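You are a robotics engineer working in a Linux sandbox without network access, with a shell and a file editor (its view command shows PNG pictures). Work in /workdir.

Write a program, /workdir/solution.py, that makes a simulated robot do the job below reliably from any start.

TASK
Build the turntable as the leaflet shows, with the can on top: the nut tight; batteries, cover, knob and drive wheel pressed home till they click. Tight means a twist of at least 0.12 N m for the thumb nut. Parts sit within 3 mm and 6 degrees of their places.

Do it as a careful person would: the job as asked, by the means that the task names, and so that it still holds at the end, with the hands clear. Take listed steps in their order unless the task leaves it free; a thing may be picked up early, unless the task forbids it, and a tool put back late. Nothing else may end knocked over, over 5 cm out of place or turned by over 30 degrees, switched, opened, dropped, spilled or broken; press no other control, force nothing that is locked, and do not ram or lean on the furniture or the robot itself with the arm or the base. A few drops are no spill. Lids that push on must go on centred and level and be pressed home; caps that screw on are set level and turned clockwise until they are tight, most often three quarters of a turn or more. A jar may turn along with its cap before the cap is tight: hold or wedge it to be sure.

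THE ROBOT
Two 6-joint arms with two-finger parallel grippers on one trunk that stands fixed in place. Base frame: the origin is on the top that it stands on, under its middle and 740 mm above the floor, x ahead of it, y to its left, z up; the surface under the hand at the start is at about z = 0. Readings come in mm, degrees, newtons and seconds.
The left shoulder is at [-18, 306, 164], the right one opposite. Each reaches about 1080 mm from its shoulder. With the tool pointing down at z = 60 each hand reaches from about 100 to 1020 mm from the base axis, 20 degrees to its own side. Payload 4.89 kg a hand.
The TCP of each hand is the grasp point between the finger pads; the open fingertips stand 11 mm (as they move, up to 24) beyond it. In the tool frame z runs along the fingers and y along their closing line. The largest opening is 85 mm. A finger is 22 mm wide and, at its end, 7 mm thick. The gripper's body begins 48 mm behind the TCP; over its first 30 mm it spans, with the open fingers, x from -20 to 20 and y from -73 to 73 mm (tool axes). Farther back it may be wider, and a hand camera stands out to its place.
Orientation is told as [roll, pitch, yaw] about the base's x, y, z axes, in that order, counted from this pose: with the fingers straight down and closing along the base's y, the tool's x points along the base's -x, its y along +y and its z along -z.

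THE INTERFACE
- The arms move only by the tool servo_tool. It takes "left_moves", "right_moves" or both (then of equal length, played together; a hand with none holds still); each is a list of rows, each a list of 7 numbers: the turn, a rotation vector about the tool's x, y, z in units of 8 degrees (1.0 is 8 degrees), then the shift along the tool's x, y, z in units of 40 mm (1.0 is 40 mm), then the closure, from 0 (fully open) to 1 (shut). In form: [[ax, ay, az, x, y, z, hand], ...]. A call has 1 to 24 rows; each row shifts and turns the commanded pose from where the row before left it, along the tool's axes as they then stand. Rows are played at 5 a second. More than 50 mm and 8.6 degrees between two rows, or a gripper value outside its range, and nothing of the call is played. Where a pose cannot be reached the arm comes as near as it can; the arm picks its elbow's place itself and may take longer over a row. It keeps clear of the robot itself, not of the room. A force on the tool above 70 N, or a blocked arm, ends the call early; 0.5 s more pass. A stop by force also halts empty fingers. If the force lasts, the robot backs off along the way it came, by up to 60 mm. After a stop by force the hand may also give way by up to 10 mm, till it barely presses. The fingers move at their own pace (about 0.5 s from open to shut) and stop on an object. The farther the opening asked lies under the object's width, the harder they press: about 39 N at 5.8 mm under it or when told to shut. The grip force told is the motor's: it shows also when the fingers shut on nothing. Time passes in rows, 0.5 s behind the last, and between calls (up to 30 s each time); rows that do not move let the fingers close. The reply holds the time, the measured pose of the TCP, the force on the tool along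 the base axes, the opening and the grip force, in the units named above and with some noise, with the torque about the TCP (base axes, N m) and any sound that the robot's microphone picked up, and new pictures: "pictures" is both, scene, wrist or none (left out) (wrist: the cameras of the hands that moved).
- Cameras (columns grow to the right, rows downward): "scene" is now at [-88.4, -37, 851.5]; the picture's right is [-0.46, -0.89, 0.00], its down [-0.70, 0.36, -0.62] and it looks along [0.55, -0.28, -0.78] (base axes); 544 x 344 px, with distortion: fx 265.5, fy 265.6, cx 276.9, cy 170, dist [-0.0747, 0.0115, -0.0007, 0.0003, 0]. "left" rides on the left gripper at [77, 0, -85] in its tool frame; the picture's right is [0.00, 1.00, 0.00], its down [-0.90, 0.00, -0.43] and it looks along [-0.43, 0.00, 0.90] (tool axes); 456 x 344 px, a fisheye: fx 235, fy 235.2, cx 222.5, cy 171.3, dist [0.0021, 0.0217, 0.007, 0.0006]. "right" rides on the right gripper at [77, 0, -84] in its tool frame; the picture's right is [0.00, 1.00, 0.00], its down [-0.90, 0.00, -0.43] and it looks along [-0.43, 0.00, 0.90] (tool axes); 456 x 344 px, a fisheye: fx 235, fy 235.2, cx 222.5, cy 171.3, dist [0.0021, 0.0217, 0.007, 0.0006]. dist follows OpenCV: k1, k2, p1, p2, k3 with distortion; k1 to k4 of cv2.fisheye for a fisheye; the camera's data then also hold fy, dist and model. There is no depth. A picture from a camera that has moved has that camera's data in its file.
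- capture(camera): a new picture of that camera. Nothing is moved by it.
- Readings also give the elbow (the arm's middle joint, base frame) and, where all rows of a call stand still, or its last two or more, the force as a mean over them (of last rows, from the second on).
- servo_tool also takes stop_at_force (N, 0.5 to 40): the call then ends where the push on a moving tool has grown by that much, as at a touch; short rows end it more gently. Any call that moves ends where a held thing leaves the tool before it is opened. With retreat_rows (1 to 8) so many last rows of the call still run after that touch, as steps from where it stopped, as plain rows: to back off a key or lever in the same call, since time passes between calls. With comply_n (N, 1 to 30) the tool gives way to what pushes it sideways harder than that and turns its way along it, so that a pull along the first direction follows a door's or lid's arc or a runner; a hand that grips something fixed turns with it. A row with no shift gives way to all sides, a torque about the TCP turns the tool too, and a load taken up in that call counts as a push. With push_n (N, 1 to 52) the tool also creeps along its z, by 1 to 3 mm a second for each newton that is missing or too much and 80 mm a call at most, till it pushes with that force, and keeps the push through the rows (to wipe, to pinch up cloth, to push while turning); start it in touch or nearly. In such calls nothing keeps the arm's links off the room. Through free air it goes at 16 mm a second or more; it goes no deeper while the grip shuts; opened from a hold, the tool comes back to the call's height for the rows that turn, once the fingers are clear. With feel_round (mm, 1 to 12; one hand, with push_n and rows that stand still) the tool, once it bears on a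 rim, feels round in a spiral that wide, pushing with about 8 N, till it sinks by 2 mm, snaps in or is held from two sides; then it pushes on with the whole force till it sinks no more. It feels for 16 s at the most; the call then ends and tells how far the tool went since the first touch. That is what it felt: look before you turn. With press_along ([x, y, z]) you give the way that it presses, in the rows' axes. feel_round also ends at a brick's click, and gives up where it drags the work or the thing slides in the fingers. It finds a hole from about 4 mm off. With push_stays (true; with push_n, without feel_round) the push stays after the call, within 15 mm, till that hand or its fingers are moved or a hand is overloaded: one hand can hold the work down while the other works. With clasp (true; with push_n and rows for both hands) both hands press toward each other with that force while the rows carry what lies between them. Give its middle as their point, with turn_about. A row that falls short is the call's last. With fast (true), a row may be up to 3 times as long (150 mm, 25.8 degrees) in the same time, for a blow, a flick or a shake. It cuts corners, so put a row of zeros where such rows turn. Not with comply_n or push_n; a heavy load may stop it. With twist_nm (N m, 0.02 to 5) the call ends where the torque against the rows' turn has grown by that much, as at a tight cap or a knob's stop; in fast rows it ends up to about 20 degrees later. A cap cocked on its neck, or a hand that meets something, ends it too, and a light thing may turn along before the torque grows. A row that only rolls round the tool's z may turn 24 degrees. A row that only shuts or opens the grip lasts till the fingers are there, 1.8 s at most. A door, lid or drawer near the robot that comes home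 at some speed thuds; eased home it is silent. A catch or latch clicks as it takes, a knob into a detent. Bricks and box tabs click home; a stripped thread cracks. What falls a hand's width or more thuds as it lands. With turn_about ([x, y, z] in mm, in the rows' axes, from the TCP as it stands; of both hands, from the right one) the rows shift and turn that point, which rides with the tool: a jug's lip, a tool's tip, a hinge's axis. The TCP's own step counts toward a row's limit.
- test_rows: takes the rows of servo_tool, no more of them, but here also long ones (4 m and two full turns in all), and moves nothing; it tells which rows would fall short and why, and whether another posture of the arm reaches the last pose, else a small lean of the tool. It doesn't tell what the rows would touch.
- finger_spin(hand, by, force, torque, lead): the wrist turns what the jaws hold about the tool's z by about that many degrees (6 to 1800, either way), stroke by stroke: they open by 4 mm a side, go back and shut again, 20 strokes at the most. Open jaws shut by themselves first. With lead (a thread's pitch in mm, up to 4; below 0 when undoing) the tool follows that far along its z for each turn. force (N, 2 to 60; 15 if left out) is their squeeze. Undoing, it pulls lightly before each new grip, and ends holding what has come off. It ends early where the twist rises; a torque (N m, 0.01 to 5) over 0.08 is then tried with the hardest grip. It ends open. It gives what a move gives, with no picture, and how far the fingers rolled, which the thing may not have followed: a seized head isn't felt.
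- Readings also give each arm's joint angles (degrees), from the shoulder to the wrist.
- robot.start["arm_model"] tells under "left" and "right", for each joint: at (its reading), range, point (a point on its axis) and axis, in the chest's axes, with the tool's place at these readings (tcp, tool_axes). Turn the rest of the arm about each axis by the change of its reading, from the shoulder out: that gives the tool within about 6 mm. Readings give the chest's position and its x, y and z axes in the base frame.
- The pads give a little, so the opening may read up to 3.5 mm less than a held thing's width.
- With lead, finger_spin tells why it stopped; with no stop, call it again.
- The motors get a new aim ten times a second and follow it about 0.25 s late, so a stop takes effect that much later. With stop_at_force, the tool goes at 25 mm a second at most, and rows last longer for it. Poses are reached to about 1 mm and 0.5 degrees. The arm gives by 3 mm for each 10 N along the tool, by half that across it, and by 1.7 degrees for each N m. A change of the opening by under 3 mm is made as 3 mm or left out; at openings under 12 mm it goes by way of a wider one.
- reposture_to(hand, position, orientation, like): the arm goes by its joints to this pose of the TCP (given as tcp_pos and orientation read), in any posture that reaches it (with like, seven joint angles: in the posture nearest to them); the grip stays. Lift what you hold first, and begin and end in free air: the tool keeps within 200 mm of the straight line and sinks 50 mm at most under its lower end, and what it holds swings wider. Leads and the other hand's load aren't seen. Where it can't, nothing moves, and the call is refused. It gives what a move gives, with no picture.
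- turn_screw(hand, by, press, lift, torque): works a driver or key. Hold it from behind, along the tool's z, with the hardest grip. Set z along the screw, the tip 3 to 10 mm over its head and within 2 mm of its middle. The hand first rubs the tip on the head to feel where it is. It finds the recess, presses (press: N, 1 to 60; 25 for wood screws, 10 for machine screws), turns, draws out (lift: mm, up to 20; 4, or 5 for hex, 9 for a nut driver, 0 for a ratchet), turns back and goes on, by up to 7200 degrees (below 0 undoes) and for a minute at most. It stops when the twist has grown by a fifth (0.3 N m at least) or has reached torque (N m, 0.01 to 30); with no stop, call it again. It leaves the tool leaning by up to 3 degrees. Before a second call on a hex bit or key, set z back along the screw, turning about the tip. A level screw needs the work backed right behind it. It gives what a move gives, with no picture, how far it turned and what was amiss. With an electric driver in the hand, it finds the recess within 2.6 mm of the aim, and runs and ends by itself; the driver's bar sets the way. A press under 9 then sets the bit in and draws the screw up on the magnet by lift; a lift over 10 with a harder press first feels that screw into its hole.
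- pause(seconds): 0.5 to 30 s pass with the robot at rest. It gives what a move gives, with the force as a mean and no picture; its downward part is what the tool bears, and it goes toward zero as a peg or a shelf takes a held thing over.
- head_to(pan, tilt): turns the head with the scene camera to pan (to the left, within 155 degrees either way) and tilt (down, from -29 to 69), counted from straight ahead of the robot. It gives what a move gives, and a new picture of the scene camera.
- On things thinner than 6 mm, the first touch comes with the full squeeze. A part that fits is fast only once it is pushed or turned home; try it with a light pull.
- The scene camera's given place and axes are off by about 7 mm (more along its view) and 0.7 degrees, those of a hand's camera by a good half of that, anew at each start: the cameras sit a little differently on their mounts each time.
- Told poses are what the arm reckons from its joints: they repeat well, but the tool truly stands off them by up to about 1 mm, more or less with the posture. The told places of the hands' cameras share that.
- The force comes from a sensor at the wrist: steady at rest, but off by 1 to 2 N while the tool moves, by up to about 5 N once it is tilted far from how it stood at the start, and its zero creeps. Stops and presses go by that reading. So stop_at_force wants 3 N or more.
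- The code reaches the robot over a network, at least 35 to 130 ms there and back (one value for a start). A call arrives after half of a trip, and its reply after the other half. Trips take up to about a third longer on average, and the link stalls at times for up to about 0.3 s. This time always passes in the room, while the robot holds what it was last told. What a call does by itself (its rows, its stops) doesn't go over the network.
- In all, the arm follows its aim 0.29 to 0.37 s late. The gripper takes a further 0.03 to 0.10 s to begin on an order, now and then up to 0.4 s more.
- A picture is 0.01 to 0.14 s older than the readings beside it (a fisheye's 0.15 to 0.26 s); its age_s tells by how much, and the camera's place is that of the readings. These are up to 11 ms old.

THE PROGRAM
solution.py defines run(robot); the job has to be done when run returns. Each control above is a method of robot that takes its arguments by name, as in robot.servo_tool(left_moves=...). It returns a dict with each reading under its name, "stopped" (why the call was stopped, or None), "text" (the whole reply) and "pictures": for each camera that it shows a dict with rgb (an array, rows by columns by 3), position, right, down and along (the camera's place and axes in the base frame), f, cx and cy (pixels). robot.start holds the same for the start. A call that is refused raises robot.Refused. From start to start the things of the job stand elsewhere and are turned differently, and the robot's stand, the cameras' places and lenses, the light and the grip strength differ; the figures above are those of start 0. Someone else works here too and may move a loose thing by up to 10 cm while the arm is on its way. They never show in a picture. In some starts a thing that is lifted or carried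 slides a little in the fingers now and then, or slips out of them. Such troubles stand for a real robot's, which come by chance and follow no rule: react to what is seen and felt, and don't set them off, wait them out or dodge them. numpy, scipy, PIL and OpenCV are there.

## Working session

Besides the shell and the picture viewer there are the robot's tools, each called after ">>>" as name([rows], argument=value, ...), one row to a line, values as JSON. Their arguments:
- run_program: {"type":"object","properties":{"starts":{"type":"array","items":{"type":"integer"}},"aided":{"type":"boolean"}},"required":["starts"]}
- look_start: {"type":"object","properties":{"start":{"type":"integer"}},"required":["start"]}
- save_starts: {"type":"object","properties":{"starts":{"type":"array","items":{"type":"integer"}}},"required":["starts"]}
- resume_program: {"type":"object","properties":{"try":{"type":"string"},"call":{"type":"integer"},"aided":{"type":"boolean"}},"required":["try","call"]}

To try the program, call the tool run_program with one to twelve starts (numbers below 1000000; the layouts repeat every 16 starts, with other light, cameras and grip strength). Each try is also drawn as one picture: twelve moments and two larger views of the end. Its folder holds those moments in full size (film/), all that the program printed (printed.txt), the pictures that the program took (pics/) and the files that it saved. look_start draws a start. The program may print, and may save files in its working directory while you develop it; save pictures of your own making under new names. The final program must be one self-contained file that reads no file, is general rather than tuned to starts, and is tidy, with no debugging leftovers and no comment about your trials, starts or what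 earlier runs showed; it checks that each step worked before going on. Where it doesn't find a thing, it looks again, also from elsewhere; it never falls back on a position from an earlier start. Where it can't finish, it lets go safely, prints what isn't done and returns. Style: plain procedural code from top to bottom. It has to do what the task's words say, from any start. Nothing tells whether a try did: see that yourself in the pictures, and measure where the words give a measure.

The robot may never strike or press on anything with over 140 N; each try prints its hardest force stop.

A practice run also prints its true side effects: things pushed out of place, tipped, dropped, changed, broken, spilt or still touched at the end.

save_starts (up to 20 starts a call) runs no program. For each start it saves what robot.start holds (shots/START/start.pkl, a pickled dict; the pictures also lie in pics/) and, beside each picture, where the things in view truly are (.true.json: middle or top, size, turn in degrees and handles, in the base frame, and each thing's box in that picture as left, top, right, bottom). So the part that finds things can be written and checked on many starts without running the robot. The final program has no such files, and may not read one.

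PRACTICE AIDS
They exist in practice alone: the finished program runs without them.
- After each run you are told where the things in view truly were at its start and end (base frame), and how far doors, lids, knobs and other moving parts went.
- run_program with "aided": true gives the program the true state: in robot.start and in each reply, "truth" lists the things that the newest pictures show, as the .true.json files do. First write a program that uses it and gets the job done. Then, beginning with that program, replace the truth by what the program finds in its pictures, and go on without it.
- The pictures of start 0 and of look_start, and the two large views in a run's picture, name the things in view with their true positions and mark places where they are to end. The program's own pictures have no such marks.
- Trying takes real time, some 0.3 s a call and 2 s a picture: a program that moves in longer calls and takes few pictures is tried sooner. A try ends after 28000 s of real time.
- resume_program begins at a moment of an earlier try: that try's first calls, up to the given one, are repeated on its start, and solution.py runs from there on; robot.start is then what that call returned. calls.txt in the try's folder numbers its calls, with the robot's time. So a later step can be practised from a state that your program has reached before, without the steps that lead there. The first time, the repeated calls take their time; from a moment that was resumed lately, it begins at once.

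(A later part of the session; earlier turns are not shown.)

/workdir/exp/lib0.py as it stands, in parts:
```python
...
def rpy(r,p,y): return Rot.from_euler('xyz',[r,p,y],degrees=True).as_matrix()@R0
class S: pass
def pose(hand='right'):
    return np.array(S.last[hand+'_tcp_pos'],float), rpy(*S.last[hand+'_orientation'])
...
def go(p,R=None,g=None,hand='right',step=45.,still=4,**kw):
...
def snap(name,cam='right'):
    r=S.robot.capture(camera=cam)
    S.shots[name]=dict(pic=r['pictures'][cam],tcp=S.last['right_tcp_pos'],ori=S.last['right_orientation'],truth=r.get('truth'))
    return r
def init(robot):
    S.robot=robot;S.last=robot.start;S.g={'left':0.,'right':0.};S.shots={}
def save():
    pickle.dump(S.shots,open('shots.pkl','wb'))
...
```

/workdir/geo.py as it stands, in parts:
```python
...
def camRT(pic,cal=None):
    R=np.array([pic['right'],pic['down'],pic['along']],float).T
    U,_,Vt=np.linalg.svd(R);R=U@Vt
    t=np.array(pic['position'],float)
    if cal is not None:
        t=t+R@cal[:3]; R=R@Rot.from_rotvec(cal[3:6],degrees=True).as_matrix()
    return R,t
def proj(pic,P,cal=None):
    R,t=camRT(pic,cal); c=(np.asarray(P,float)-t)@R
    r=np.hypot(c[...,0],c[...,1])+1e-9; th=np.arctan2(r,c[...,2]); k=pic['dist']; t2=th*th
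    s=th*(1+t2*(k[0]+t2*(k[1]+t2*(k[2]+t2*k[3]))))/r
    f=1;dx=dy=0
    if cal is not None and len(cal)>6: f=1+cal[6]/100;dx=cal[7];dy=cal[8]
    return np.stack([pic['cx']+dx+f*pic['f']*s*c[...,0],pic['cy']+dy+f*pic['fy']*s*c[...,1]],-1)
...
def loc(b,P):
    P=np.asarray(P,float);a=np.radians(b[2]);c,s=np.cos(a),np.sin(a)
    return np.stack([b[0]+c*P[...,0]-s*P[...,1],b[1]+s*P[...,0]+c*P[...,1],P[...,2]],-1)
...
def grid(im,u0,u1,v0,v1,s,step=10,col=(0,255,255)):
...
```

View /workdir/v/a.png

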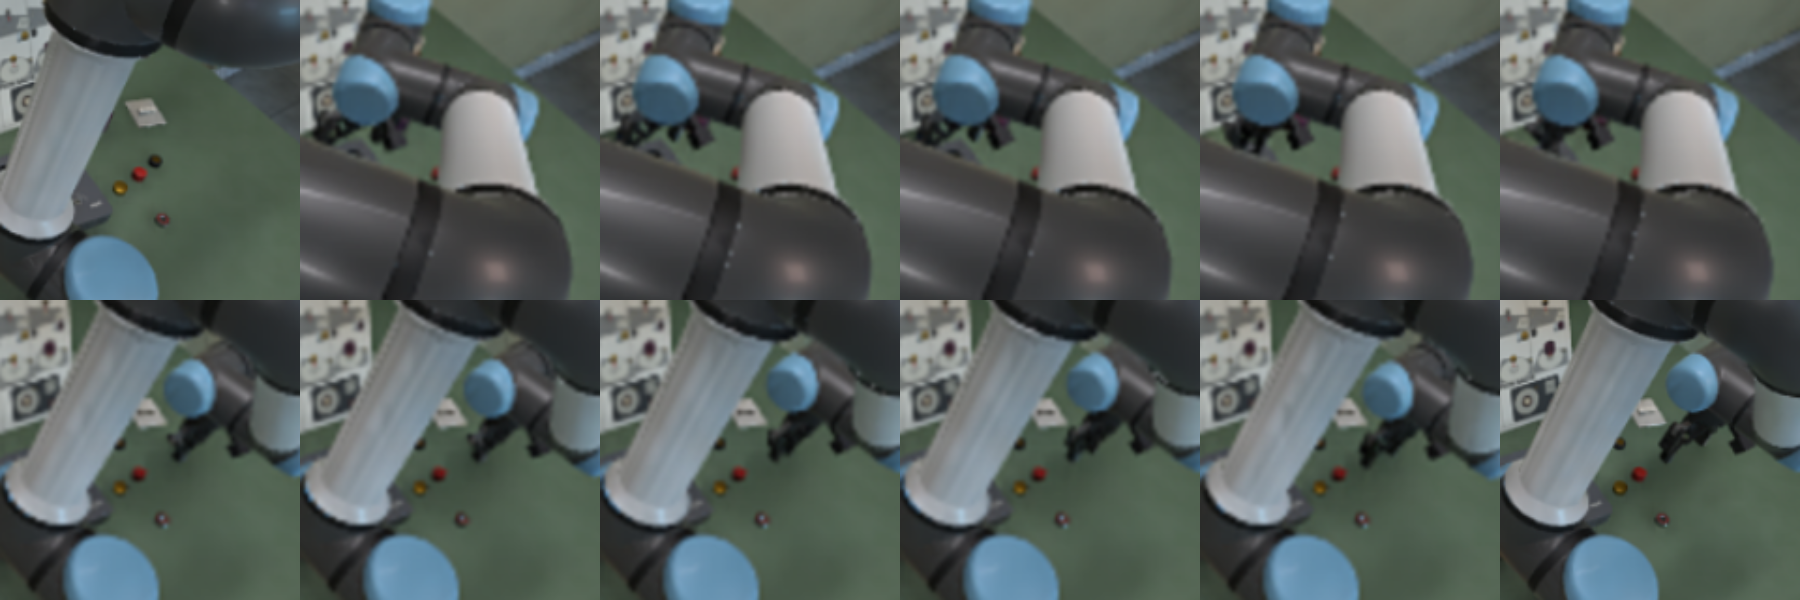

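```bash
cd /workdir; cat > fitgeo.py <<'E'
from geo import *
import sys
def chans(pic):
    if 'lum' not in pic:
        f=pic['rgb'].astype(np.float32)
        pic['lum']=f.mean(2); pic['grn']=f[...,1]-(f[...,0]+f[...,2])/2
def fingers(pic):
    m=np.zeros((344,456),np.uint8)
    cv2.fillPoly(m,[np.array([[0,255],[60,238],[100,225],[122,190],[160,195],[160,290],[150,343],[0,343]]),np.array([[455,255],[390,238],[350,225],[325,190],[288,195],[288,290],[300,343],[455,343]]),np.array([[140,295],[310,295],[310,343],[140,343]])],1)
    yy,xx=np.mgrid[:344,:456]; m|=np.hypot(xx-pic['cx'],yy-pic['cy'])>255
    m[:4]=1;m[-4:]=1;m[:,:4]=1;m[:,-4:]=1
    return m
def measure(pic,P,N,ch,sign,cal,w=4,ridge=False):
    T=np.cross(N,[0,0,1.])
    uv=proj(pic,P,cal); t=proj(pic,P+T*.1,cal)-uv; t/=np.linalg.norm(t,axis=1)[:,None]
    n=np.stack([t[:,1],-t[:,0]],1); n*=np.sign(((proj(pic,P+N*.1,cal)-uv)*n).sum(1))[:,None]
    s=np.arange(-w-3,w+3.01,.25)
    q=uv[:,None,None]+s[None,None,:,None]*n[:,None,None]+np.array([-1,0,1])[None,:,None,None]*t[:,None,None]
    v=ndi.map_coordinates(pic[ch],[q[...,1],q[...,0]],order=1,mode='nearest').mean(1)
    g=sign*ndi.gaussian_filter1d(v,3.2,axis=1,order=2 if ridge else 1)*4
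    g[:,:12]=0;g[:,-12:]=0
    k=g.argmax(1).clip(1,len(s)-2);i=np.arange(len(P));a,b,c=g[i,k-1],g[i,k],g[i,k+1]
    off=s[k]+.25*.5*(a-c)/np.minimum(a-2*b+c,-1e-6)
    m=fingers(pic);ok=(k>12)&(k<len(s)-13)&(m[uv[:,1].clip(0,343).astype(int),uv[:,0].clip(0,455).astype(int)]==0)
    return uv+off[:,None]*n,n,b*ok
names='tx ty tz rx ry rz f cx cy bx by ba zt u0 u1 v0 v1 hu hv hr du dv bias_l bias_g'.split()
def model(x):
    p=dict(zip(names,x));z=p['zt'];out=[]
    def seg(a,b,n,k): 
        t=np.linspace(0,1,k)[:,None];P=np.array(a)*(1-t)+np.array(b)*t;return np.c_[P,np.full(k,z)],np.tile([*n,0.],(k,1))
    u0,u1,v0,v1=p['u0'],p['u1'],p['v0'],p['v1']
    L=[seg((u0,v0+4),(u0,v1-4),(-1,0),14),seg((u1,v0+4),(u1,v1-4),(1,0),14),seg((u0+4,v0),(u1-4,v0),(0,-1),14),seg((u0+4,v1),(u1-4,v1),(0,1),14)]
    a=np.linspace(0,2*np.pi,30,endpoint=False);n=np.c_[np.cos(a),np.sin(a),0*a]
    L.append((np.array([p['hu'],p['hv'],z])+p['hr']*n,n))
    out.append((np.vstack([l[0] for l in L]),np.vstack([l[1] for l in L]),'lum',1,False))
    L=[seg((-140,-70),(-140,70),(-1,0),20),seg((140,-70),(140,70),(1,0),20),seg((-122,-88),(122,-88),(0,-1),30),seg((-122,88),(122,88),(0,1),30)]
    out.append((np.vstack([l[0] for l in L]),np.vstack([l[1] for l in L]),'grn',1,False))
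    a=np.radians(np.linspace(-10,190,11));n=np.c_[np.cos(a),np.sin(a),0*a]
    out.append((np.array([p['du'],p['dv'],z])+18*n,np.cross(n,[0,0,1.]),'lum',-1,True))
    return [(loc(x[9:12],P),loc((0,0,x[11]),N),*r) for P,N,*r in out]
def fit(pics,x0,free,its=(6,4,3,2,2)):
    x=np.array(x0,float);fi=[names.index(n) for n in free]
    for pic in pics: chans(pic)
    for w in its:
        obs=[]
        for pic in pics:
            for k,(P,N,ch,sg,ridge) in enumerate(model(x)):
                if ridge and w>2: continue
                uv,n,st=measure(pic,P,N,ch,sg,x[:9],w,ridge)
                ok=st>(0.5 if ridge else 2.0)
                if k==1: ok&=((P-pic['position'])*N).sum(1)>5
                obs.append((pic,k,ok,uv[ok],n[ok]))
        def res(y,split=False):
            xx=x.copy();xx[fi]=y;M=model(xx)
            r=[((uv-proj(pic,M[k][0][ok],xx[:9]))*n).sum(1)-[xx[-2],xx[-1],0][k] for pic,k,ok,uv,n in obs]
            return r if split else np.concatenate(r)
        r=least_squares(res,x[fi],loss='cauchy',f_scale=.3 if w<4 else 1);x[fi]=r.x
    rs=res(x[fi],True)
    print({n:round(float(v),2) for n,v in zip(names,x)})
    for k in range(3): print(k,[round(float(np.median(np.abs(r))),2) for r,o in zip(rs,obs) if o[1]==k and len(r)])
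    return x
if __name__=='__main__':
    d=pickle.load(open('runs/005_start0/shots.pkl','rb'));pics=[d[k]['pic'] for k in d]
    x0=[0]*9+[306,-493,-97,30,62,114,7,68,5.5,55,13,88,-48,0,0]
    x=fit(pics,x0,[n for n in names if n not in('f','cx','cy','tz')],(8,6,4,3,2,2))
    x2=fit(pics,x,[n for n in names if n not in('f','cx','cy')],(2,2))
    x3=fit(pics,x2,names,(2,2))
    np.save('cal0.npy',x3)
E
time python3 fitgeo.py
```

```text
{'tx': 1.34, 'ty': 1.73, 'tz': 0.0, 'rx': -0.04, 'ry': -0.24, 'rz': -0.35, 'f': 0.0, 'cx': 0.0, 'cy': 0.0, 'bx': 306.08, 'by': -492.85, 'ba': -96.76, 'zt': 28.23, 'u0': 61.25, 'u1': 114.69, 'v0': 6.97, 'v1': 68.84, 'hu': 5.3, 'hv': 56.12, 'hr': 13.18, 'du': -60494.08, 'dv': 224961.29, 'bias_l': -0.11, 'bias_g': -0.12}
0 [0.37, 0.89, 0.19, 0.17, 0.17, 0.21, 0.26, 0.13, 0.17, 0.09, 0.12, 0.16, 0.18, 0.13, 0.15, 0.12, 0.1, 0.09, 0.23, 0.13]
1 [0.27, 0.65, 0.39, 0.1, 0.19, 0.15, 0.2, 0.13, 0.17, 0.19, 0.17, 0.17, 0.15, 0.2, 0.17, 0.2, 0.16, 0.13, 0.15, 0.13]
2 []
{'tx': 1.32, 'ty': 3.27, 'tz': -3.16, 'rx': -0.02, 'ry': -0.24, 'rz': -0.36, 'f': 0.0, 'cx': 0.0, 'cy': 0.0, 'bx': 306.09, 'by': -492.84, 'ba': -96.75, 'zt': 31.68, 'u0': 61.25, 'u1': 114.72, 'v0': 6.94, 'v1': 68.85, 'hu': 5.31, 'hv': 56.12, 'hr': 13.21, 'du': 55464.21, 'dv': -1396934.51, 'bias_l': -0.13, 'bias_g': -0.1}
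0 [0.38, 0.14, 0.18, 0.17, 0.16, 0.22, 0.27, 0.14, 0.14, 0.1, 0.12, 0.16, 0.18, 0.13, 0.14, 0.13, 0.1, 0.1, 0.23, 0.13]
1 [0.3, 0.18, 0.37, 0.1, 0.18, 0.17, 0.22, 0.11, 0.18, 0.17, 0.17, 0.15, 0.17, 0.19, 0.16, 0.2, 0.14, 0.14, 0.15, 0.13]
2 []
{'tx': 1.3, 'ty': 3.16, 'tz': -3.3, 'rx': 0.09, 'ry': -0.28, 'rz': -0.35, 'f': 0.1, 'cx': -0.21, 'cy': -0.53, 'bx': 306.1, 'by': -492.85, 'ba': -96.76, 'zt': 31.62, 'u0': 61.21, 'u1': 114.75, 'v0': 6.9, 'v1': 68.88, 'hu': 5.3, 'hv': 56.11, 'hr': 13.23, 'du': 259567.3, 'dv': -52976240.37, 'bias_l': -0.16, 'bias_g': -0.11}
0 [0.35, 0.14, 0.2, 0.16, 0.15, 0.22, 0.26, 0.12, 0.14, 0.09, 0.11, 0.16, 0.15, 0.12, 0.15, 0.13, 0.1, 0.09, 0.23, 0.12]
1 [0.26, 0.17, 0.33, 0.08, 0.15, 0.17, 0.22, 0.13, 0.19, 0.16, 0.17, 0.16, 0.17, 0.19, 0.18, 0.19, 0.16, 0.12, 0.16, 0.13]
2 []
real	0m10.853s
user	0m12.950s
sys	0m1.376s
```

```bash
cd /workdir; cat shots/*/pics/000_scene.true.json | python3 -c "
import sys,re;print(set(re.findall(r'\"platter.*?foot_top_z\": (\[.*?\])',sys.stdin.read())))"
python3 - <<'E'
from fitgeo import *
d=pickle.load(open('runs/005_start0/shots.pkl','rb'));pics=[d[k]['pic'] for k in d]
x=np.load('cal0.npy');x[21:23]=88,-48;x[6:9]=0
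x=fit(pics,x,[n for n in names if n not in('f','cx','cy')],(2,2))
np.save('cal0.npy',x)
b=x[9:12];cal=x[:6]
def avg(z,u0,u1,v0,v1,s):
    U,V=np.meshgrid(np.arange(u0,u1,1/s),np.arange(v1,v0,-1/s));P=loc(b,np.stack([U,V,U*0+z],-1));A=[]
    for p in pics:
        uv=proj(p,P,cal).astype(np.float32)
        im=cv2.remap(p['rgb'],uv[...,0],uv[...,1],cv2.INTER_CUBIC).astype(float)
        m=cv2.remap(fingers(p),uv[...,0],uv[...,1],cv2.INTER_NEAREST,borderValue=1)
        if np.linalg.norm(P.mean((0,1))-p['position'])>240: continue
        im[m>0]=np.nan;A.append(im)
    a=np.nan_to_num(np.nanmedian(A,0))
    im=grid((255*(a/255)**.8).astype(np.uint8)[:,:,::-1],u0,u1,v0,v1,s,5)
    return cv2.putText(im,'z%g'%z,(40,35),0,.7,(0,0,255),2)
r1=np.hstack([avg(z,-24,12,-18,18,9) for z in (32,36,39,42,45,48)])
r2=np.hstack([avg(z,-74,-38,-18,18,9) for z in (32,36,40,60,70,80)])
r3=np.hstack([avg(z,70,106,-66,-30,9) for z in (32,35,38,42,45,48)])
r4=np.hstack([avg(z,60,96,12,48,9) for z in (10,13,16,19,22,25)])
cv2.imwrite('v/a.png',np.vstack([r1,r2,r3,r4]))
E
```

```text
{'[0.0, 22.0]'}
{'tx': 1.32, 'ty': 3.27, 'tz': -3.16, 'rx': -0.02, 'ry': -0.24, 'rz': -0.36, 'f': 0.0, 'cx': 0.0, 'cy': 0.0, 'bx': 306.09, 'by': -492.84, 'ba': -96.75, 'zt': 31.68, 'u0': 61.25, 'u1': 114.72, 'v0': 6.94, 'v1': 68.85, 'hu': 5.31, 'hv': 56.12, 'hr': 13.2, 'du': -464165.12, 'dv': 1927472.14, 'bias_l': -0.13, 'bias_g': -0.1}
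0 [0.38, 0.14, 0.18, 0.17, 0.16, 0.23, 0.26, 0.14, 0.14, 0.1, 0.12, 0.16, 0.18, 0.13, 0.14, 0.13, 0.1, 0.09, 0.23, 0.13]
1 [0.3, 0.18, 0.37, 0.1, 0.18, 0.17, 0.22, 0.11, 0.18, 0.17, 0.17, 0.15, 0.17, 0.19, 0.16, 0.2, 0.15, 0.14, 0.15, 0.13]
2 []
```

View /workdir/v/a.png

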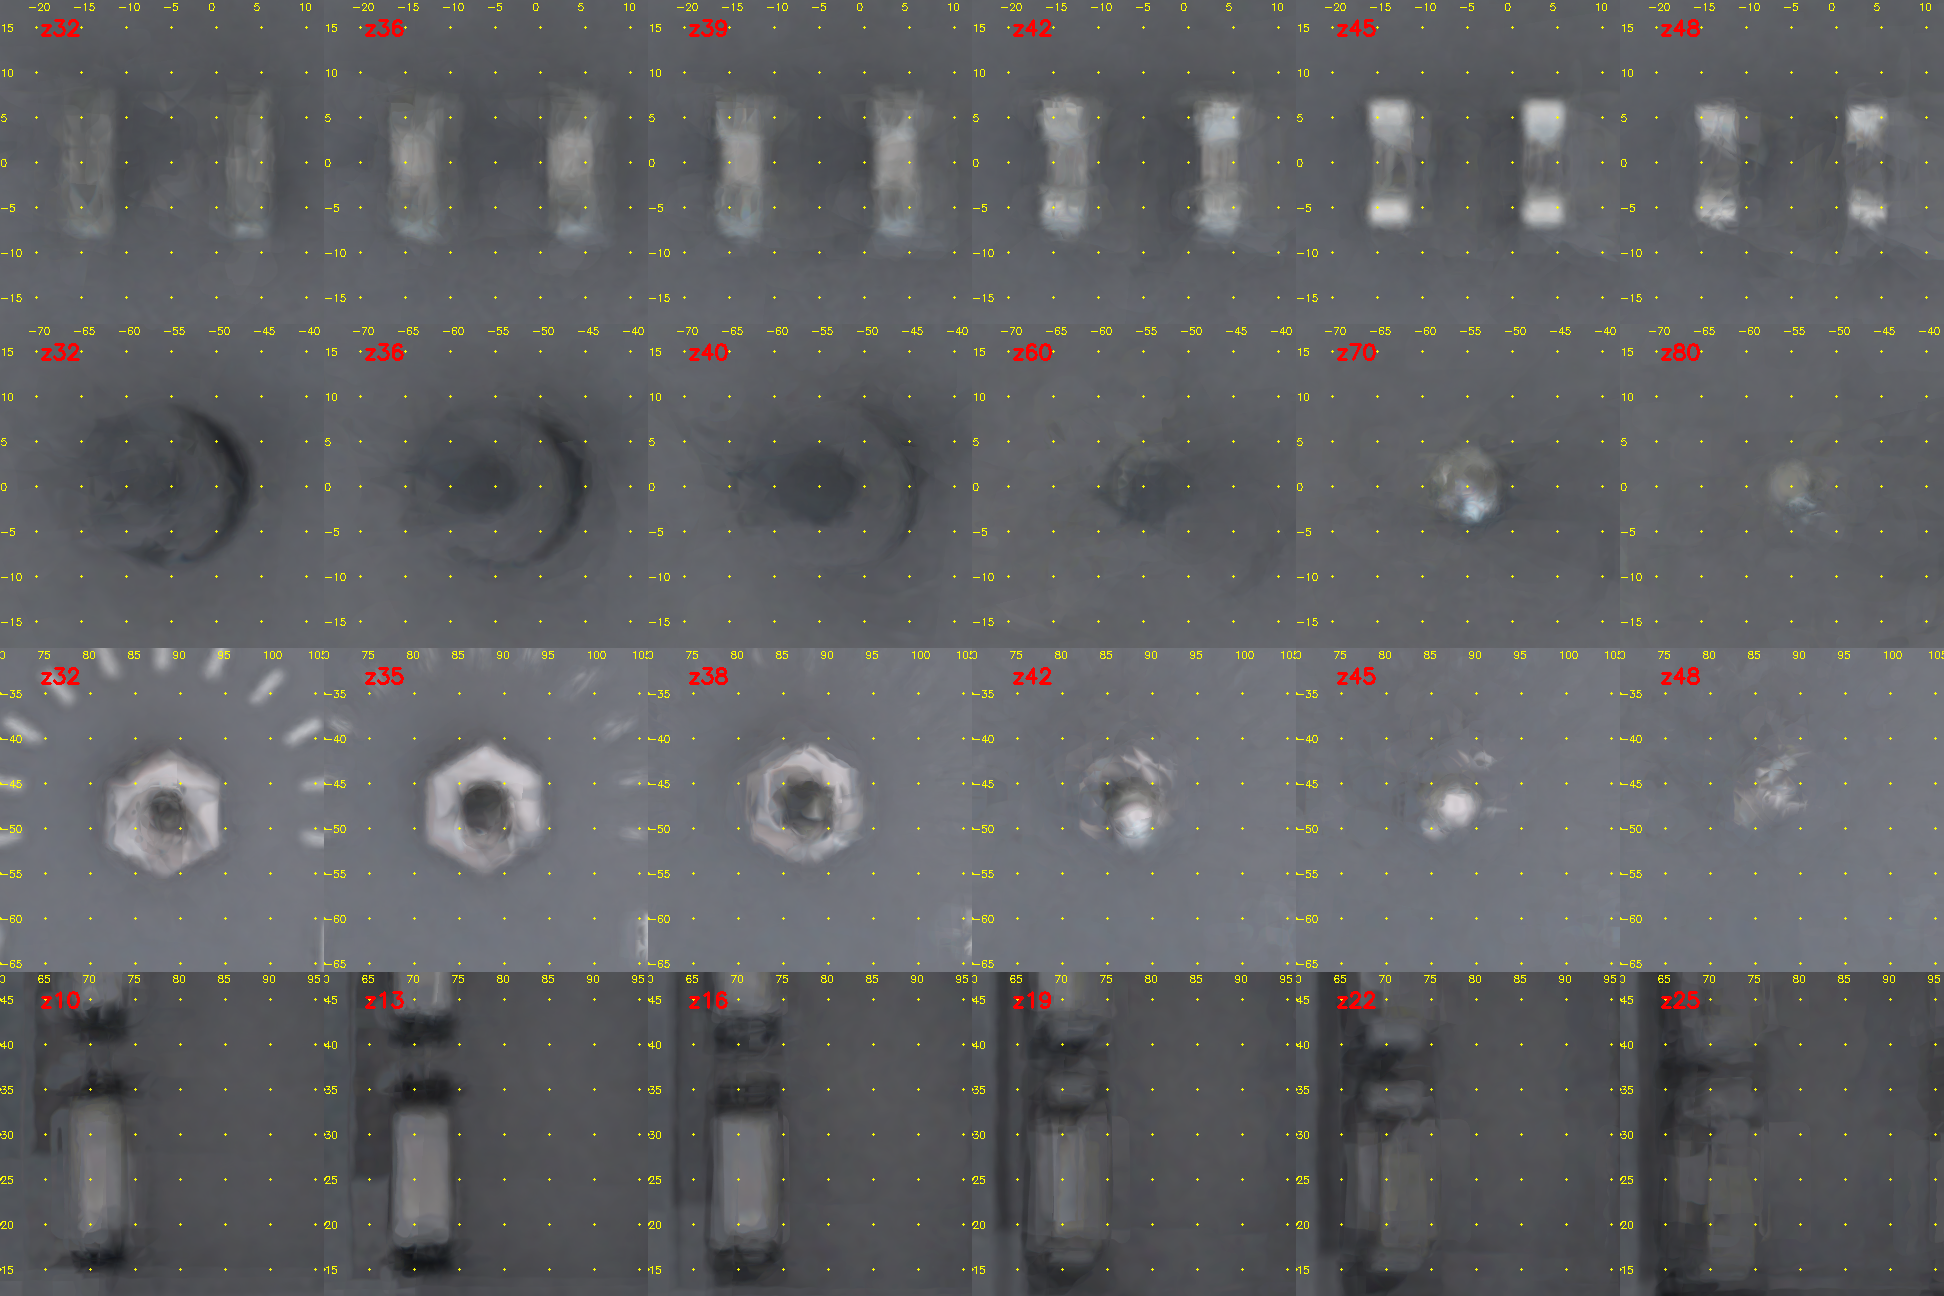

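```bash
cd /workdir; cat > exp/e5.py <<'E'
def tr(name):
    r=S.robot.capture(camera='right')
    for t in r['truth']:
        if t['name']==name: return np.array(t['centre']),t['yaw']
def grip(g):
    S.g['right']=g; S.last=S.robot.servo_tool(right_moves=[[0,0,0,0,0,0,g]]*2); print('grip',S.last['right_opening'],S.last['right_gripper_force'])
def run(robot):
    init(robot)
    go([420,40,330],rpy(-80,0,0),hand='left')
    for name,p,w,z in [('speed knob',(254,-732),24,30),('thumb nut',(247,-680),25,27),('battery cover',(367,-855),10,33),('drive wheel',(264,-783),24,27),('ball bearing',(160,-702),24,27),('plinth',(395,-743),56,40),('platter',(381,-208),36,33)]:
        yaw={'battery cover':73,'speed knob':-90,'thumb nut':-90,'drive wheel':-90,'plinth':-45}.get(name,0)
        g0=max(0,1-(w+22)/85)
        go([p[0],p[1],200],rpy(0,0,yaw),g=g0,still=0)
        c,_=tr(name)
        go([c[0],c[1],90]); snap(name+'0')
        c,_=tr(name)
        go([c[0],c[1],z+25]); snap(name+'1')
        c,_=tr(name)
        go([c[0],c[1],z]); snap(name+'2')
        grip(1-(w-7)/85); snap(name+'3')
        go([c[0],c[1],230]); snap(name+'4')
        go([400,-400,300],rpy(0,0,0),still=0)
        go([430,-60,315],rpy(75,0,0)); snap(name+'5','left')
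        go([430,-60,315],rpy(10,0,0)); snap(name+'6','left')
        go([400,-400,300],rpy(0,0,0),still=0)
        go([c[0],c[1],230],rpy(0,0,yaw)); go([c[0],c[1],z+15]); go([c[0],c[1],z-1],stop_at_force=4); grip(g0); go([c[0],c[1],200])
    save()
E
cat exp/lib0.py exp/e5.py > solution.py
```

```text
(no output)
```

>>> run_program(starts=[0], aided=true)

```text
start 0: the program ran to its end; ended at 256 s after 176 calls; force stops 0; side effects: none; picture: runs/007_start0/film.png
truly, at the start (base frame, mm): turntable base middle [306.0, -493.0, 40.0], turned -97.0 degrees; motor middle [148.0, -558.0, 21.0], turned 168.0 degrees; roller middle [243.0, -156.0, 16.0], turned -88.0 degrees; roller middle [245.0, -200.0, 16.0], turned -88.0 degrees; roller middle [247.0, -244.0, 16.0], turned -88.0 degrees; roller middle [249.0, -288.0, 16.0], turned -88.0 degrees; ball bearing middle [160.0, -702.0, 5.0], turned -169.0 degrees; platter middle [381.0, -208.0, 11.0], turned 172.0 degrees; plinth middle [395.0, -743.0, 20.0], turned -176.0 degrees; display can middle [480.0, -824.0, 64.0], turned -102.0 degrees; battery middle [180.0, -181.0, 15.0], turned -88.0 degrees; battery middle [184.0, -269.0, 15.0], turned -88.0 degrees; battery cover middle [367.0, -855.0, 8.0], turned -107.0 degrees; speed knob middle [254.0, -732.0, 9.0], turned -180.0 degrees; drive wheel middle [264.0, -783.0, 6.0], turned -153.0 degrees; thumb nut middle [247.0, -680.0, 6.0], turned 164.0 degrees
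truly, at the end (base frame, mm): turntable base middle [306.0, -493.0, 40.0], turned -97.0 degrees; motor middle [148.0, -558.0, 21.0], turned 168.0 degrees; roller middle [243.0, -156.0, 16.0], turned -88.0 degrees; roller middle [245.0, -200.0, 16.0], turned -88.0 degrees; roller middle [247.0, -244.0, 16.0], turned -88.0 degrees; roller middle [249.0, -288.0, 16.0], turned -88.0 degrees; ball bearing middle [160.0, -702.0, 5.0], turned -168.0 degrees; platter middle [381.0, -208.0, 11.0], turned 172.0 degrees; plinth middle [395.0, -743.0, 20.0], turned -176.0 degrees; display can middle [480.0, -824.0, 64.0], turned -102.0 degrees; battery middle [180.0, -181.0, 15.0], turned -88.0 degrees; battery middle [184.0, -269.0, 15.0], turned -88.0 degrees; battery cover middle [367.0, -855.0, 8.0], turned -107.0 degrees; speed knob middle [197.0, -708.0, 9.0], turned -170.0 degrees; drive wheel middle [264.0, -783.0, 6.0], turned -154.0 degrees; thumb nut middle [247.0, -680.0, 6.0], turned 164.0 degrees
0] -> [ 399.9 -399.9  299.7] [-0.1, -0.3, -0.3] F [0.6, 0.2, -0.8] open 55.5 t 201.9
go [430 -60 315] -> [429.6 -60.4 314.9] [75.0, 0.1, 0.3] F [-1.4, -3.4, -2.5] open 55.5 t 205.4
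go [430 -60 315] -> [429.7 -60.7 316.4] [10.3, 0.3, -0.2] F [0.1, 0.0, -1.1] open 55.5 t 208.7
go [ 400 -400  300] -> [ 399.8 -400.   300.5] [-0.1, -0.2, -0.1] F [0.1, 0.8, -0.5] open 55.5 t 211.0
go [ 395. -743.  230.] -> [ 396.8 -743.2  230.2] [0.1, 0.2, -44.8] F [0.0, 0.3, -0.8] open 55.5 t 214.0
go [ 395. -743.   55.] -> [ 395.5 -743.9   55. ] [-0.2, -0.1, -44.8] F [-0.2, 0.5, -0.6] open 55.5 t 216.3
STOP stopped in row 3 (right hand): the force on the tool changed by as much as was asked; the commanded pose now lies on the row's line, as far along as the tool got
go [ 395. -743.   39.] -> [ 394.6 -743.3   40.7] [-0.1, -0.1, -44.8] F [0.1, 0.0, 0.3] open 55.5 t 217.9
grip 78.4 0.1
go [ 395. -743.  200.] -> [ 395.4 -742.4  199.5] [-0.1, -0.1, -44.8] F [0.2, 0.6, -0.5] open 78.4 t 221.4
go [ 381 -208  200] -> [ 380.5 -208.5  199.8] [0.0, -0.1, 0.0] F [0.4, -0.2, -0.6] open 58.5 t 224.6
go [ 381. -208.   90.] -> [ 381.1 -208.4   89.9] [0.1, -0.1, 0.0] F [0.4, -0.1, -0.2] open 58.5 t 226.7
go [ 381. -208.   58.] -> [ 380.9 -207.8   58.1] [0.1, -0.1, 0.0] F [0.5, 0.4, -0.1] open 58.5 t 228.4
go [ 381. -208.   33.] -> [ 381.1 -207.8   33.3] [0.1, -0.1, 0.0] F [0.4, 0.4, 0.2] open 58.5 t 230.2
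grip 35.5 37.7
go [ 381. -208.  230.] -> [ 381.7 -207.8  229.6] [0.1, -0.1, 0.0] F [0.5, 0.2, -1.9] open 35.5 t 234.8
go [ 400 -400  300] -> [ 399.6 -399.6  300.6] [0.1, -0.1, 0.0] F [0.5, 0.6, -1.5] open 35.5 t 236.6
go [430 -60 315] -> [429.9 -60.4 312.7] [74.6, 0.3, -0.3] F [-1.2, -3.2, -4.2] open 35.5 t 240.0
go [430 -60 315] -> [430.5 -59.8 315.5] [10.3, -0.4, 0.2] F [0.1, -0.1, -1.9] open 35.5 t 243.3
go [ 400 -400  300] -> [ 400.  -400.5  300.5] [0.0, 0.5, 0.3] F [0.7, 1.1, -1.9] open 35.5 t 245.6
go [ 381. -208.  230.] -> [ 382.2 -208.2  230.4] [-0.1, -0.2, -0.3] F [0.0, 0.4, -1.9] open 35.5 t 248.1
go [ 381. -208.   48.] -> [ 380.6 -207.9   47.7] [-0.1, -0.2, -0.3] F [0.5, 0.1, -1.7] open 35.5 t 250.6
STOP stopped in row 5 (right hand): the force on the tool changed by as much as was asked; the commanded pose now lies on the row's line, as far along as the tool got
go [ 381. -208.   32.] -> [ 380.4 -208.1   33. ] [0.0, -0.2, -0.3] F [0.7, 0.9, -0.5] open 35.5 t 252.5
grip 58.1 0.1
go [ 381. -208.  200.] -> [ 381.1 -207.8  200.3] [0.0, -0.2, -0.3] F [0.3, 0.8, -0.5] open 58.1 t 256.0
```

```bash
cd /workdir; grep -n 'grip' runs/007_start0/printed.txt | tr '\n' ';'; python3 - <<'E'
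from geo import *
d=pickle.load(open('runs/007_start0/shots.pkl','rb'))
rows=[]
for n in ['speed knob','thumb nut','battery cover','drive wheel','ball bearing','plinth','platter']:
    print(n,[[t['centre'] for t in d[n+str(k)]['truth'] if t['name']==n] for k in range(5)])
    ims=[]
    for k in (1,3,4,5,6):
        s=d[n+str(k)];p=s['pic'];im=p['rgb'][:,:,::-1]
        from scipy.spatial.transform import Rotation as Rot
        R=Rot.from_euler('xyz',s['ori'],degrees=True).as_matrix()
        c=proj(p,np.array(s['tcp'])+R@[0,0,-20 if k>1 else -45])
        h=70 if n in('battery cover','plinth','platter') else 45
        if k>4:h=h*.8
        a=cv2.getRectSubPix(np.ascontiguousarray(im),(int(2*h),int(2*h)),tuple(map(float,c)))
        ims.append(cv2.resize(a[::-1,::-1],(270,270),interpolation=cv2.INTER_CUBIC))
    rows.append(np.vstack(ims))
cv2.imwrite('v/a.png',(255*(np.hstack(rows)/255)**.75).astype(np.uint8))
E
```

```text
6:grip 20.7 6.6;16:grip 45.9 0.0;22:grip 24.8 37.6;32:grip 47.7 0.1;38:grip 11.8 30.8;48:grip 31.8 0.1;54:grip 23.7 38.1;64:grip 46.2 0.1;70:grip 23.7 38.3;80:grip 46.2 0.0;86:grip 55.5 38.4;96:grip 78.4 0.1;102:grip 35.5 37.7;112:grip 58.1 0.1;speed knob [[[254.0, -732.0, 9.0]], [[205.0, -710.0, 9.0]], [[204.0, -708.0, 10.0]], [[199.0, -709.0, 9.0]], [[199.0, -708.0, 9.0]]]
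thumb nut [[[247.0, -680.0, 6.0]], [[247.0, -680.0, 6.0]], [[247.0, -680.0, 6.0]], [[247.0, -680.0, 6.0]], [[247.0, -680.0, 209.0]]]
battery cover [[[367.0, -855.0, 8.0]], [[367.0, -855.0, 8.0]], [[367.0, -855.0, 8.0]], [[367.0, -855.0, 8.0]], [[366.0, -855.0, 205.0]]]
drive wheel [[[264.0, -783.0, 6.0]], [[264.0, -783.0, 6.0]], [[264.0, -783.0, 6.0]], [[264.0, -783.0, 6.0]], [[264.0, -783.0, 208.0]]]
ball bearing [[[160.0, -702.0, 5.0]], [[160.0, -702.0, 5.0]], [[160.0, -702.0, 5.0]], [[160.0, -702.0, 5.0]], [[160.0, -701.0, 209.0]]]
plinth [[[395.0, -743.0, 20.0]], [[395.0, -743.0, 20.0]], [[395.0, -743.0, 20.0]], [[395.0, -742.0, 20.0]], [[394.0, -744.0, 209.0]]]
platter [[[381.0, -208.0, 11.0]], [[381.0, -208.0, 11.0]], [[381.0, -208.0, 11.0]], [[381.0, -208.0, 11.0]], [[382.0, -208.0, 207.0]]]
```

View /workdir/v/a.png

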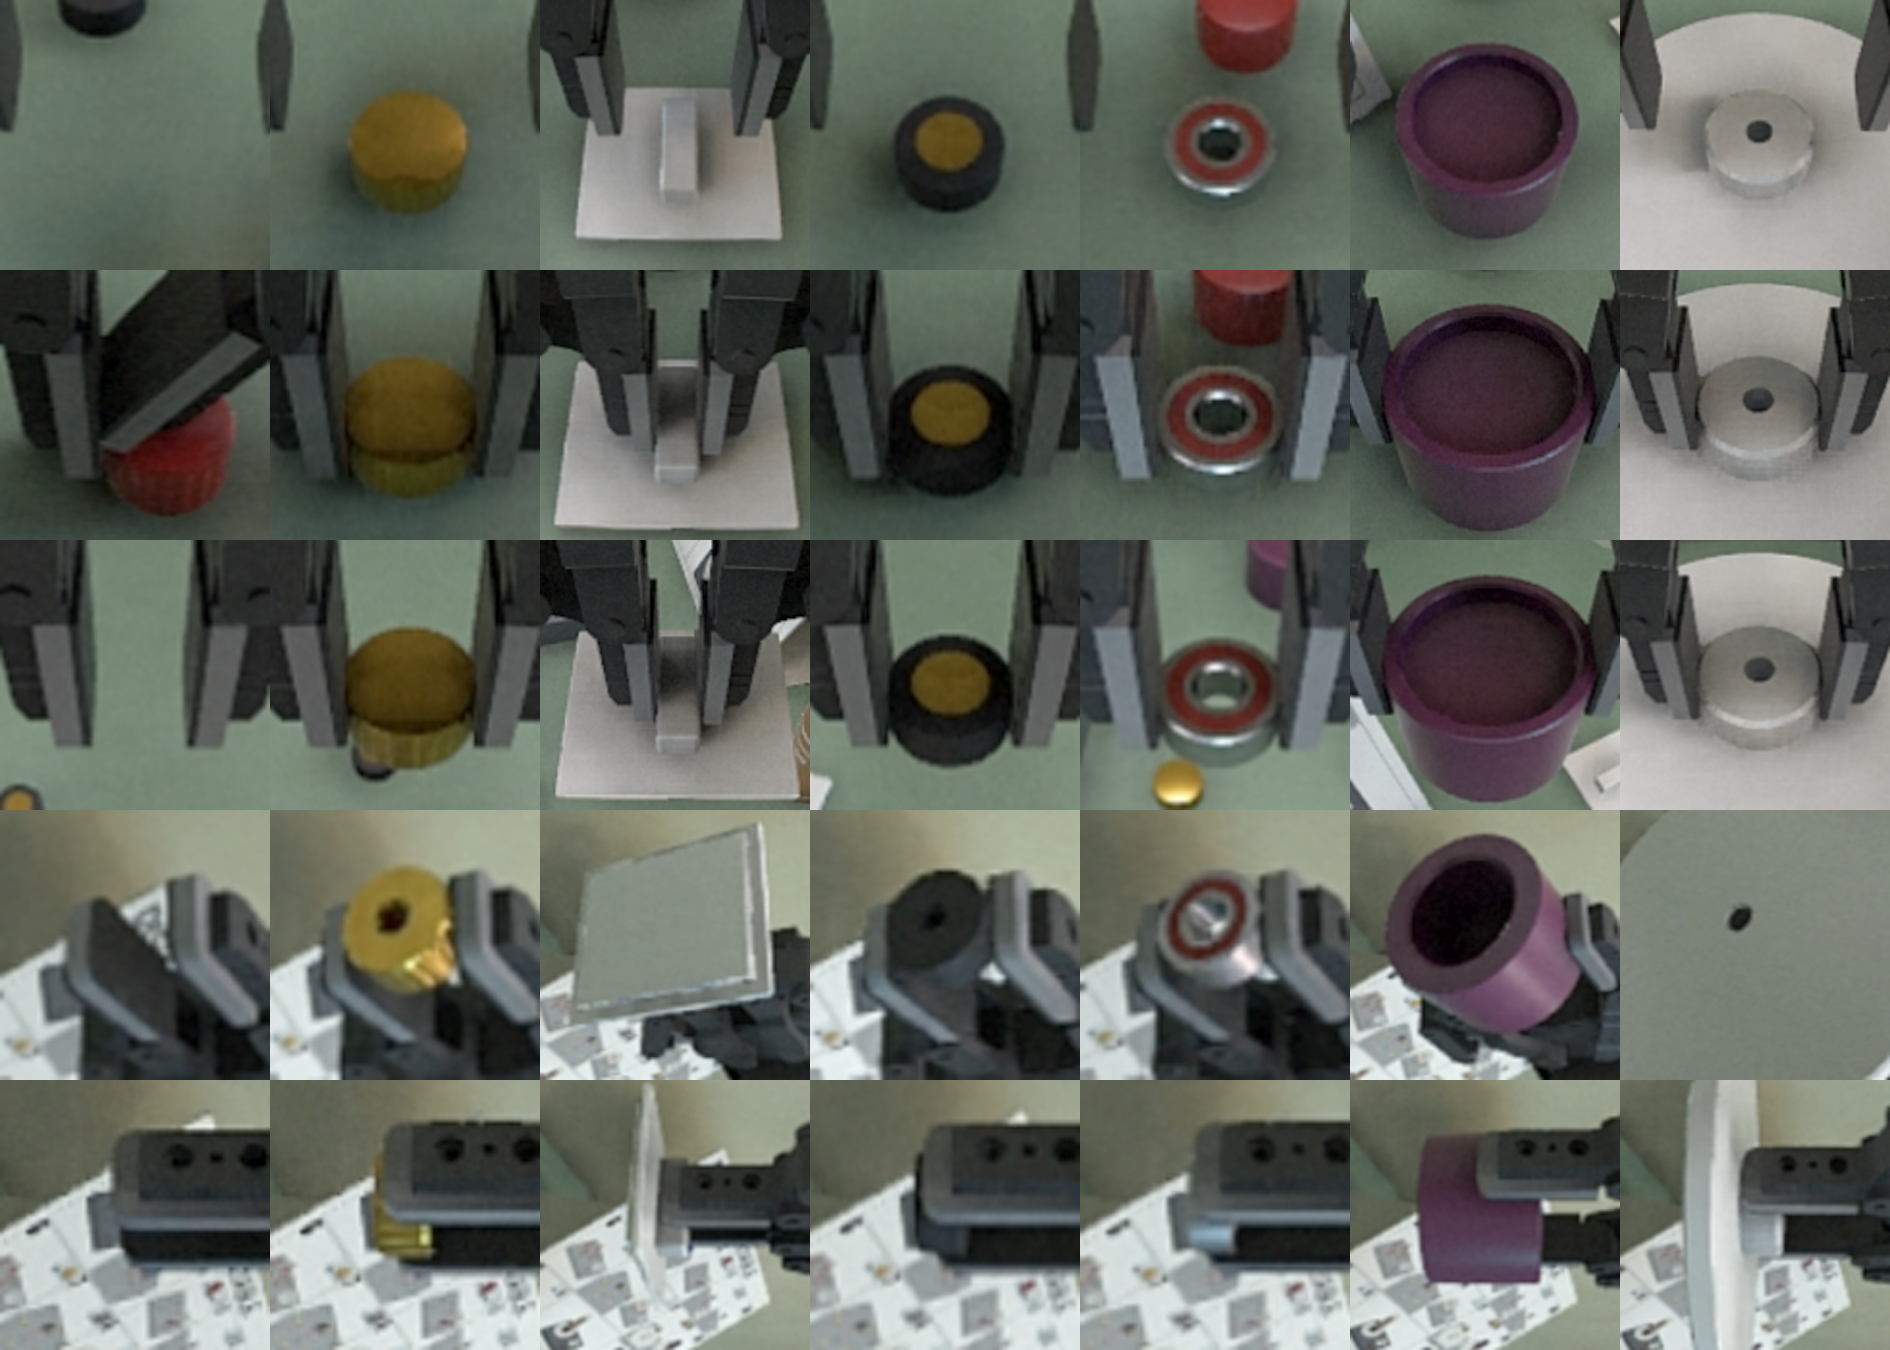

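```bash
cd /workdir; cat > kin.py <<'E'
import numpy as np,pickle
from scipy.spatial.transform import Rotation as Rot
from scipy.optimize import least_squares
M=pickle.load(open('shots/0/start.pkl','rb'))['arm_model']['right']
def fk(q,M=M):
    p=np.array(M['tcp'],float);R=np.array(M['tool_axes']).T
    for i in range(6,-1,-1):
        Q=Rot.from_rotvec(np.array(M['axis'][i])*(q[i]-M['at'][i]),degrees=True).as_matrix();c=np.array(M['point'][i])
        p=c+Q@(p-c);R=Q@R
    return p+[0,0,164],R
def ik(p,R,q0):
    def r(x):
        a,B=fk(np.insert(x,2,0));return np.r_[a-p,200*Rot.from_matrix(B.T@R).as_rotvec()]
    s=least_squares(r,np.delete(q0,2));return np.insert(s.x,2,0).round(1),round(s.cost,3)
if __name__=='__main__':
    R0=np.diag([-1.,1,-1])
    for yaw in (0,-90,90):
        R=Rot.from_euler('z',yaw,degrees=True).as_matrix()@R0
        print(ik(np.array([130,-780,150]),R,[-100,0,0,130,130,90,-100]),ik(np.array([130,-780,150]),R,[-100,0,0,130,-50,-90,80]))
E
python3 kin.py
cat > exp/e6.py <<'E'
def test(p,R):
    p0,Ra=pose()
    rv=Rot.from_matrix(Ra.T@R).as_rotvec(degrees=True)
    r=S.robot.test_rows(right_moves=[[*map(float,rv/8),*map(float,Ra.T@(np.array(p)-p0)/40),S.g['right']]])
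    return r
import re
def run(robot):
    init(robot)
    go([420,40,330],rpy(-90,0,0),hand='left')
    go([400,-400,300],rpy(0,0,0),still=0)
    for yaw,g in [(-90,0),(-90,.5),(-90,.78),(-90,1),(0,.78)]:
        go([400,-110,270],rpy(0,0,yaw),g=g); snap('g%d_%g'%(yaw,g),'left')
    go([400,-110,320],rpy(0,0,-90),g=.78); snap('tip','left')
    go([400,-400,300],rpy(0,0,0),still=0)
    go([130,-780,300],rpy(0,0,0),still=0,g=.6)
    go([130,-780,150],rpy(0,0,0),still=0)
    print(S.last['text'])
    try:
        S.last=robot.reposture_to(hand='right',position=[130,-780,150],orientation=[0,0,0],like=[-100,5,0,115,-60,-90,80])
        print(S.last['text'])
    except robot.Refused as e: print('REF',e)
    go([180,-680,140],rpy(0,0,0),still=0); print(S.last['right_joint angles'])
    for yaw in (0,-45,-90,45,90,135,180):
      go([180,-680,140],rpy(0,0,yaw),still=0); print(S.last['right_joint angles'])
      for z in (30,60,100,140):
        a=np.array([120,-260,0])/286.4
        p0,Ra=pose()
        p1=np.array([60,-420,z])+a*286; p2=np.array([60,-420,z])+a*100
        r=robot.test_rows(right_moves=[[0,0,0,*map(float,Ra.T@(p1-p0)/40),.6],[0,0,0,*map(float,Ra.T@(p2-p1)/40),.6]])
        m=re.search(r'row (\d): (.*?); short by ([\d.]+)',r['text'])
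        print('yaw',yaw,'z',z,m.group(1),m.group(2),100+float(m.group(3)))
    save()
E
cat exp/lib0.py exp/e6.py > solution.py
```

```text
(array([-100.4,  -14.3,    0. ,  132.3,  118. ,   90. , -100.4]), np.float64(0.0)) (array([-100.4,   13.1,    0. ,  105.2,  -61.7,  -90. ,   79.6]), np.float64(0.0))
(array([-100.4,  -14.3,    0. ,  132.2,  118. ,   90. ,  -10.4]), np.float64(0.0)) (array([-100.4,   13.1,    0. ,  105.2,  -61.7,  -90. ,  169.6]), np.float64(0.0))
(array([-100.4,  -14.3,    0. ,  132.3,  118. ,   90. , -190.4]), np.float64(0.0)) (array([-100.4,   13.1,    0. ,  105.2,  -61.7,  -90. ,  -10.4]), np.float64(0.0))
```

>>> run_program(starts=[0], aided=true)

```text
start 0: the program ran to its end; ended at 55 s after 54 calls; force stops 0; side effects: none; picture: runs/008_start0/film.png
truly, at the start (base frame, mm): turntable base middle [306.0, -493.0, 40.0], turned -97.0 degrees; motor middle [148.0, -558.0, 21.0], turned 168.0 degrees; roller middle [243.0, -156.0, 16.0], turned -88.0 degrees; roller middle [245.0, -200.0, 16.0], turned -88.0 degrees; roller middle [247.0, -244.0, 16.0], turned -88.0 degrees; roller middle [249.0, -288.0, 16.0], turned -88.0 degrees; ball bearing middle [160.0, -702.0, 5.0], turned -169.0 degrees; platter middle [381.0, -208.0, 11.0], turned 172.0 degrees; plinth middle [395.0, -743.0, 20.0], turned -176.0 degrees; display can middle [480.0, -824.0, 64.0], turned -102.0 degrees; battery middle [180.0, -181.0, 15.0], turned -88.0 degrees; battery middle [184.0, -269.0, 15.0], turned -88.0 degrees; battery cover middle [367.0, -855.0, 8.0], turned -107.0 degrees; speed knob middle [254.0, -732.0, 9.0], turned -180.0 degrees; drive wheel middle [264.0, -783.0, 6.0], turned -153.0 degrees; thumb nut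 middle [247.0, -680.0, 6.0], turned 164.0 degrees
truly, at the end (base frame, mm): turntable base middle [306.0, -493.0, 40.0], turned -97.0 degrees; motor middle [148.0, -558.0, 21.0], turned 168.0 degrees; roller middle [243.0, -156.0, 16.0], turned -88.0 degrees; roller middle [245.0, -200.0, 16.0], turned -88.0 degrees; roller middle [247.0, -244.0, 16.0], turned -88.0 degrees; roller middle [249.0, -288.0, 16.0], turned -88.0 degrees; ball bearing middle [160.0, -702.0, 5.0], turned -169.0 degrees; platter middle [381.0, -208.0, 11.0], turned 172.0 degrees; plinth middle [395.0, -743.0, 20.0], turned -176.0 degrees; display can middle [480.0, -824.0, 64.0], turned -102.0 degrees; battery middle [180.0, -181.0, 15.0], turned -88.0 degrees; battery middle [184.0, -269.0, 15.0], turned -88.0 degrees; battery cover middle [367.0, -855.0, 8.0], turned -107.0 degrees; speed knob middle [254.0, -732.0, 9.0], turned -180.0 degrees; drive wheel middle [264.0, -783.0, 6.0], turned -153.0 degrees; thumb nut middle [247.0, -680.0, 6.0], turned 164.0 degrees
0, 118.9, -58.4, -90.2, 87.2]
yaw 0 z 30 2 the arm would meet the robot's body 187.0
yaw 0 z 60 2 the arm would meet the robot's body 199.0
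yaw 0 z 100 2 the arm would meet the robot's body 202.0
yaw 0 z 140 2 the arm would meet the robot's body 192.0
go [ 180 -680  140] -> [ 179.4 -680.6  139.5] [0.2, 0.1, -45.0] F [0.4, 0.4, 0.2] open 34.0 t 42.3
[-93.3, 3.0, 0.0, 119.0, -58.4, -89.9, 131.7]
yaw -45 z 30 2 the arm would meet the robot's body 187.0
yaw -45 z 60 2 the arm would meet the robot's body 197.0
yaw -45 z 100 2 the arm would meet the robot's body 199.0
yaw -45 z 140 2 the arm would meet the robot's body 193.0
go [ 180 -680  140] -> [ 178.9 -679.5  139.9] [0.3, -0.3, -88.8] F [0.2, 0.0, -0.1] open 34.0 t 44.4
[-93.7, 2.3, 0.0, 119.5, -58.0, -89.6, 175.1]
yaw -90 z 30 2 the arm would meet the robot's body 223.0
yaw -90 z 60 2 the arm would meet the robot's body 226.0
yaw -90 z 100 2 the arm would meet the robot's body 219.0
yaw -90 z 140 2 the arm would meet the robot's body 205.0
go [ 180 -680  140] -> [ 179.6 -680.4  140. ] [0.2, 0.0, 45.1] F [0.7, 0.1, -0.4] open 34.0 t 48.7
[-93.1, 2.8, 0.0, 119.0, -58.3, -90.1, 41.8]
yaw 45 z 30 2 the arm would meet the robot's body 193.0
yaw 45 z 60 2 the arm would meet the robot's body 193.0
yaw 45 z 100 2 the arm would meet the robot's body 192.0
yaw 45 z 140 2 the arm would meet the robot's body 180.0
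go [ 180 -680  140] -> [ 179.8 -679.8  139.9] [0.2, 0.0, 89.9] F [-0.2, 0.3, -0.3] open 34.0 t 50.7
[-92.9, 2.8, 0.0, 119.1, -58.2, -90.2, -2.8]
yaw 90 z 30 2 the arm would meet the robot's body 193.0
yaw 90 z 60 2 the arm would meet the robot's body 194.0
yaw 90 z 100 2 the arm would meet the robot's body 192.0
yaw 90 z 140 2 the arm would meet the robot's body 180.0
go [ 180 -680  140] -> [ 180.  -679.6  139.8] [0.0, 0.2, 134.9] F [0.1, -0.1, -0.1] open 34.0 t 52.8
[-93.2, 2.5, 0.0, 119.3, -58.1, -89.9, -48.1]
yaw 135 z 30 2 the arm would meet the robot's body 189.0
yaw 135 z 60 2 the arm would meet the robot's body 197.0
yaw 135 z 100 2 the arm would meet the robot's body 199.0
yaw 135 z 140 2 the arm would meet the robot's body 192.0
go [ 180 -680  140] -> [ 180.1 -679.7  139.7] [0.1, 0.2, -180.0] F [0.4, -0.2, -0.3] open 34.0 t 54.9
[-93.2, 2.6, 0.0, 119.2, -58.1, -89.8, -93.3]
yaw 180 z 30 2 the arm would meet the robot's body 189.0
yaw 180 z 60 2 the arm would meet the robot's body 200.0
yaw 180 z 100 2 the arm would meet the robot's body 202.0
yaw 180 z 140 2 the arm would meet the robot's body 192.0
```

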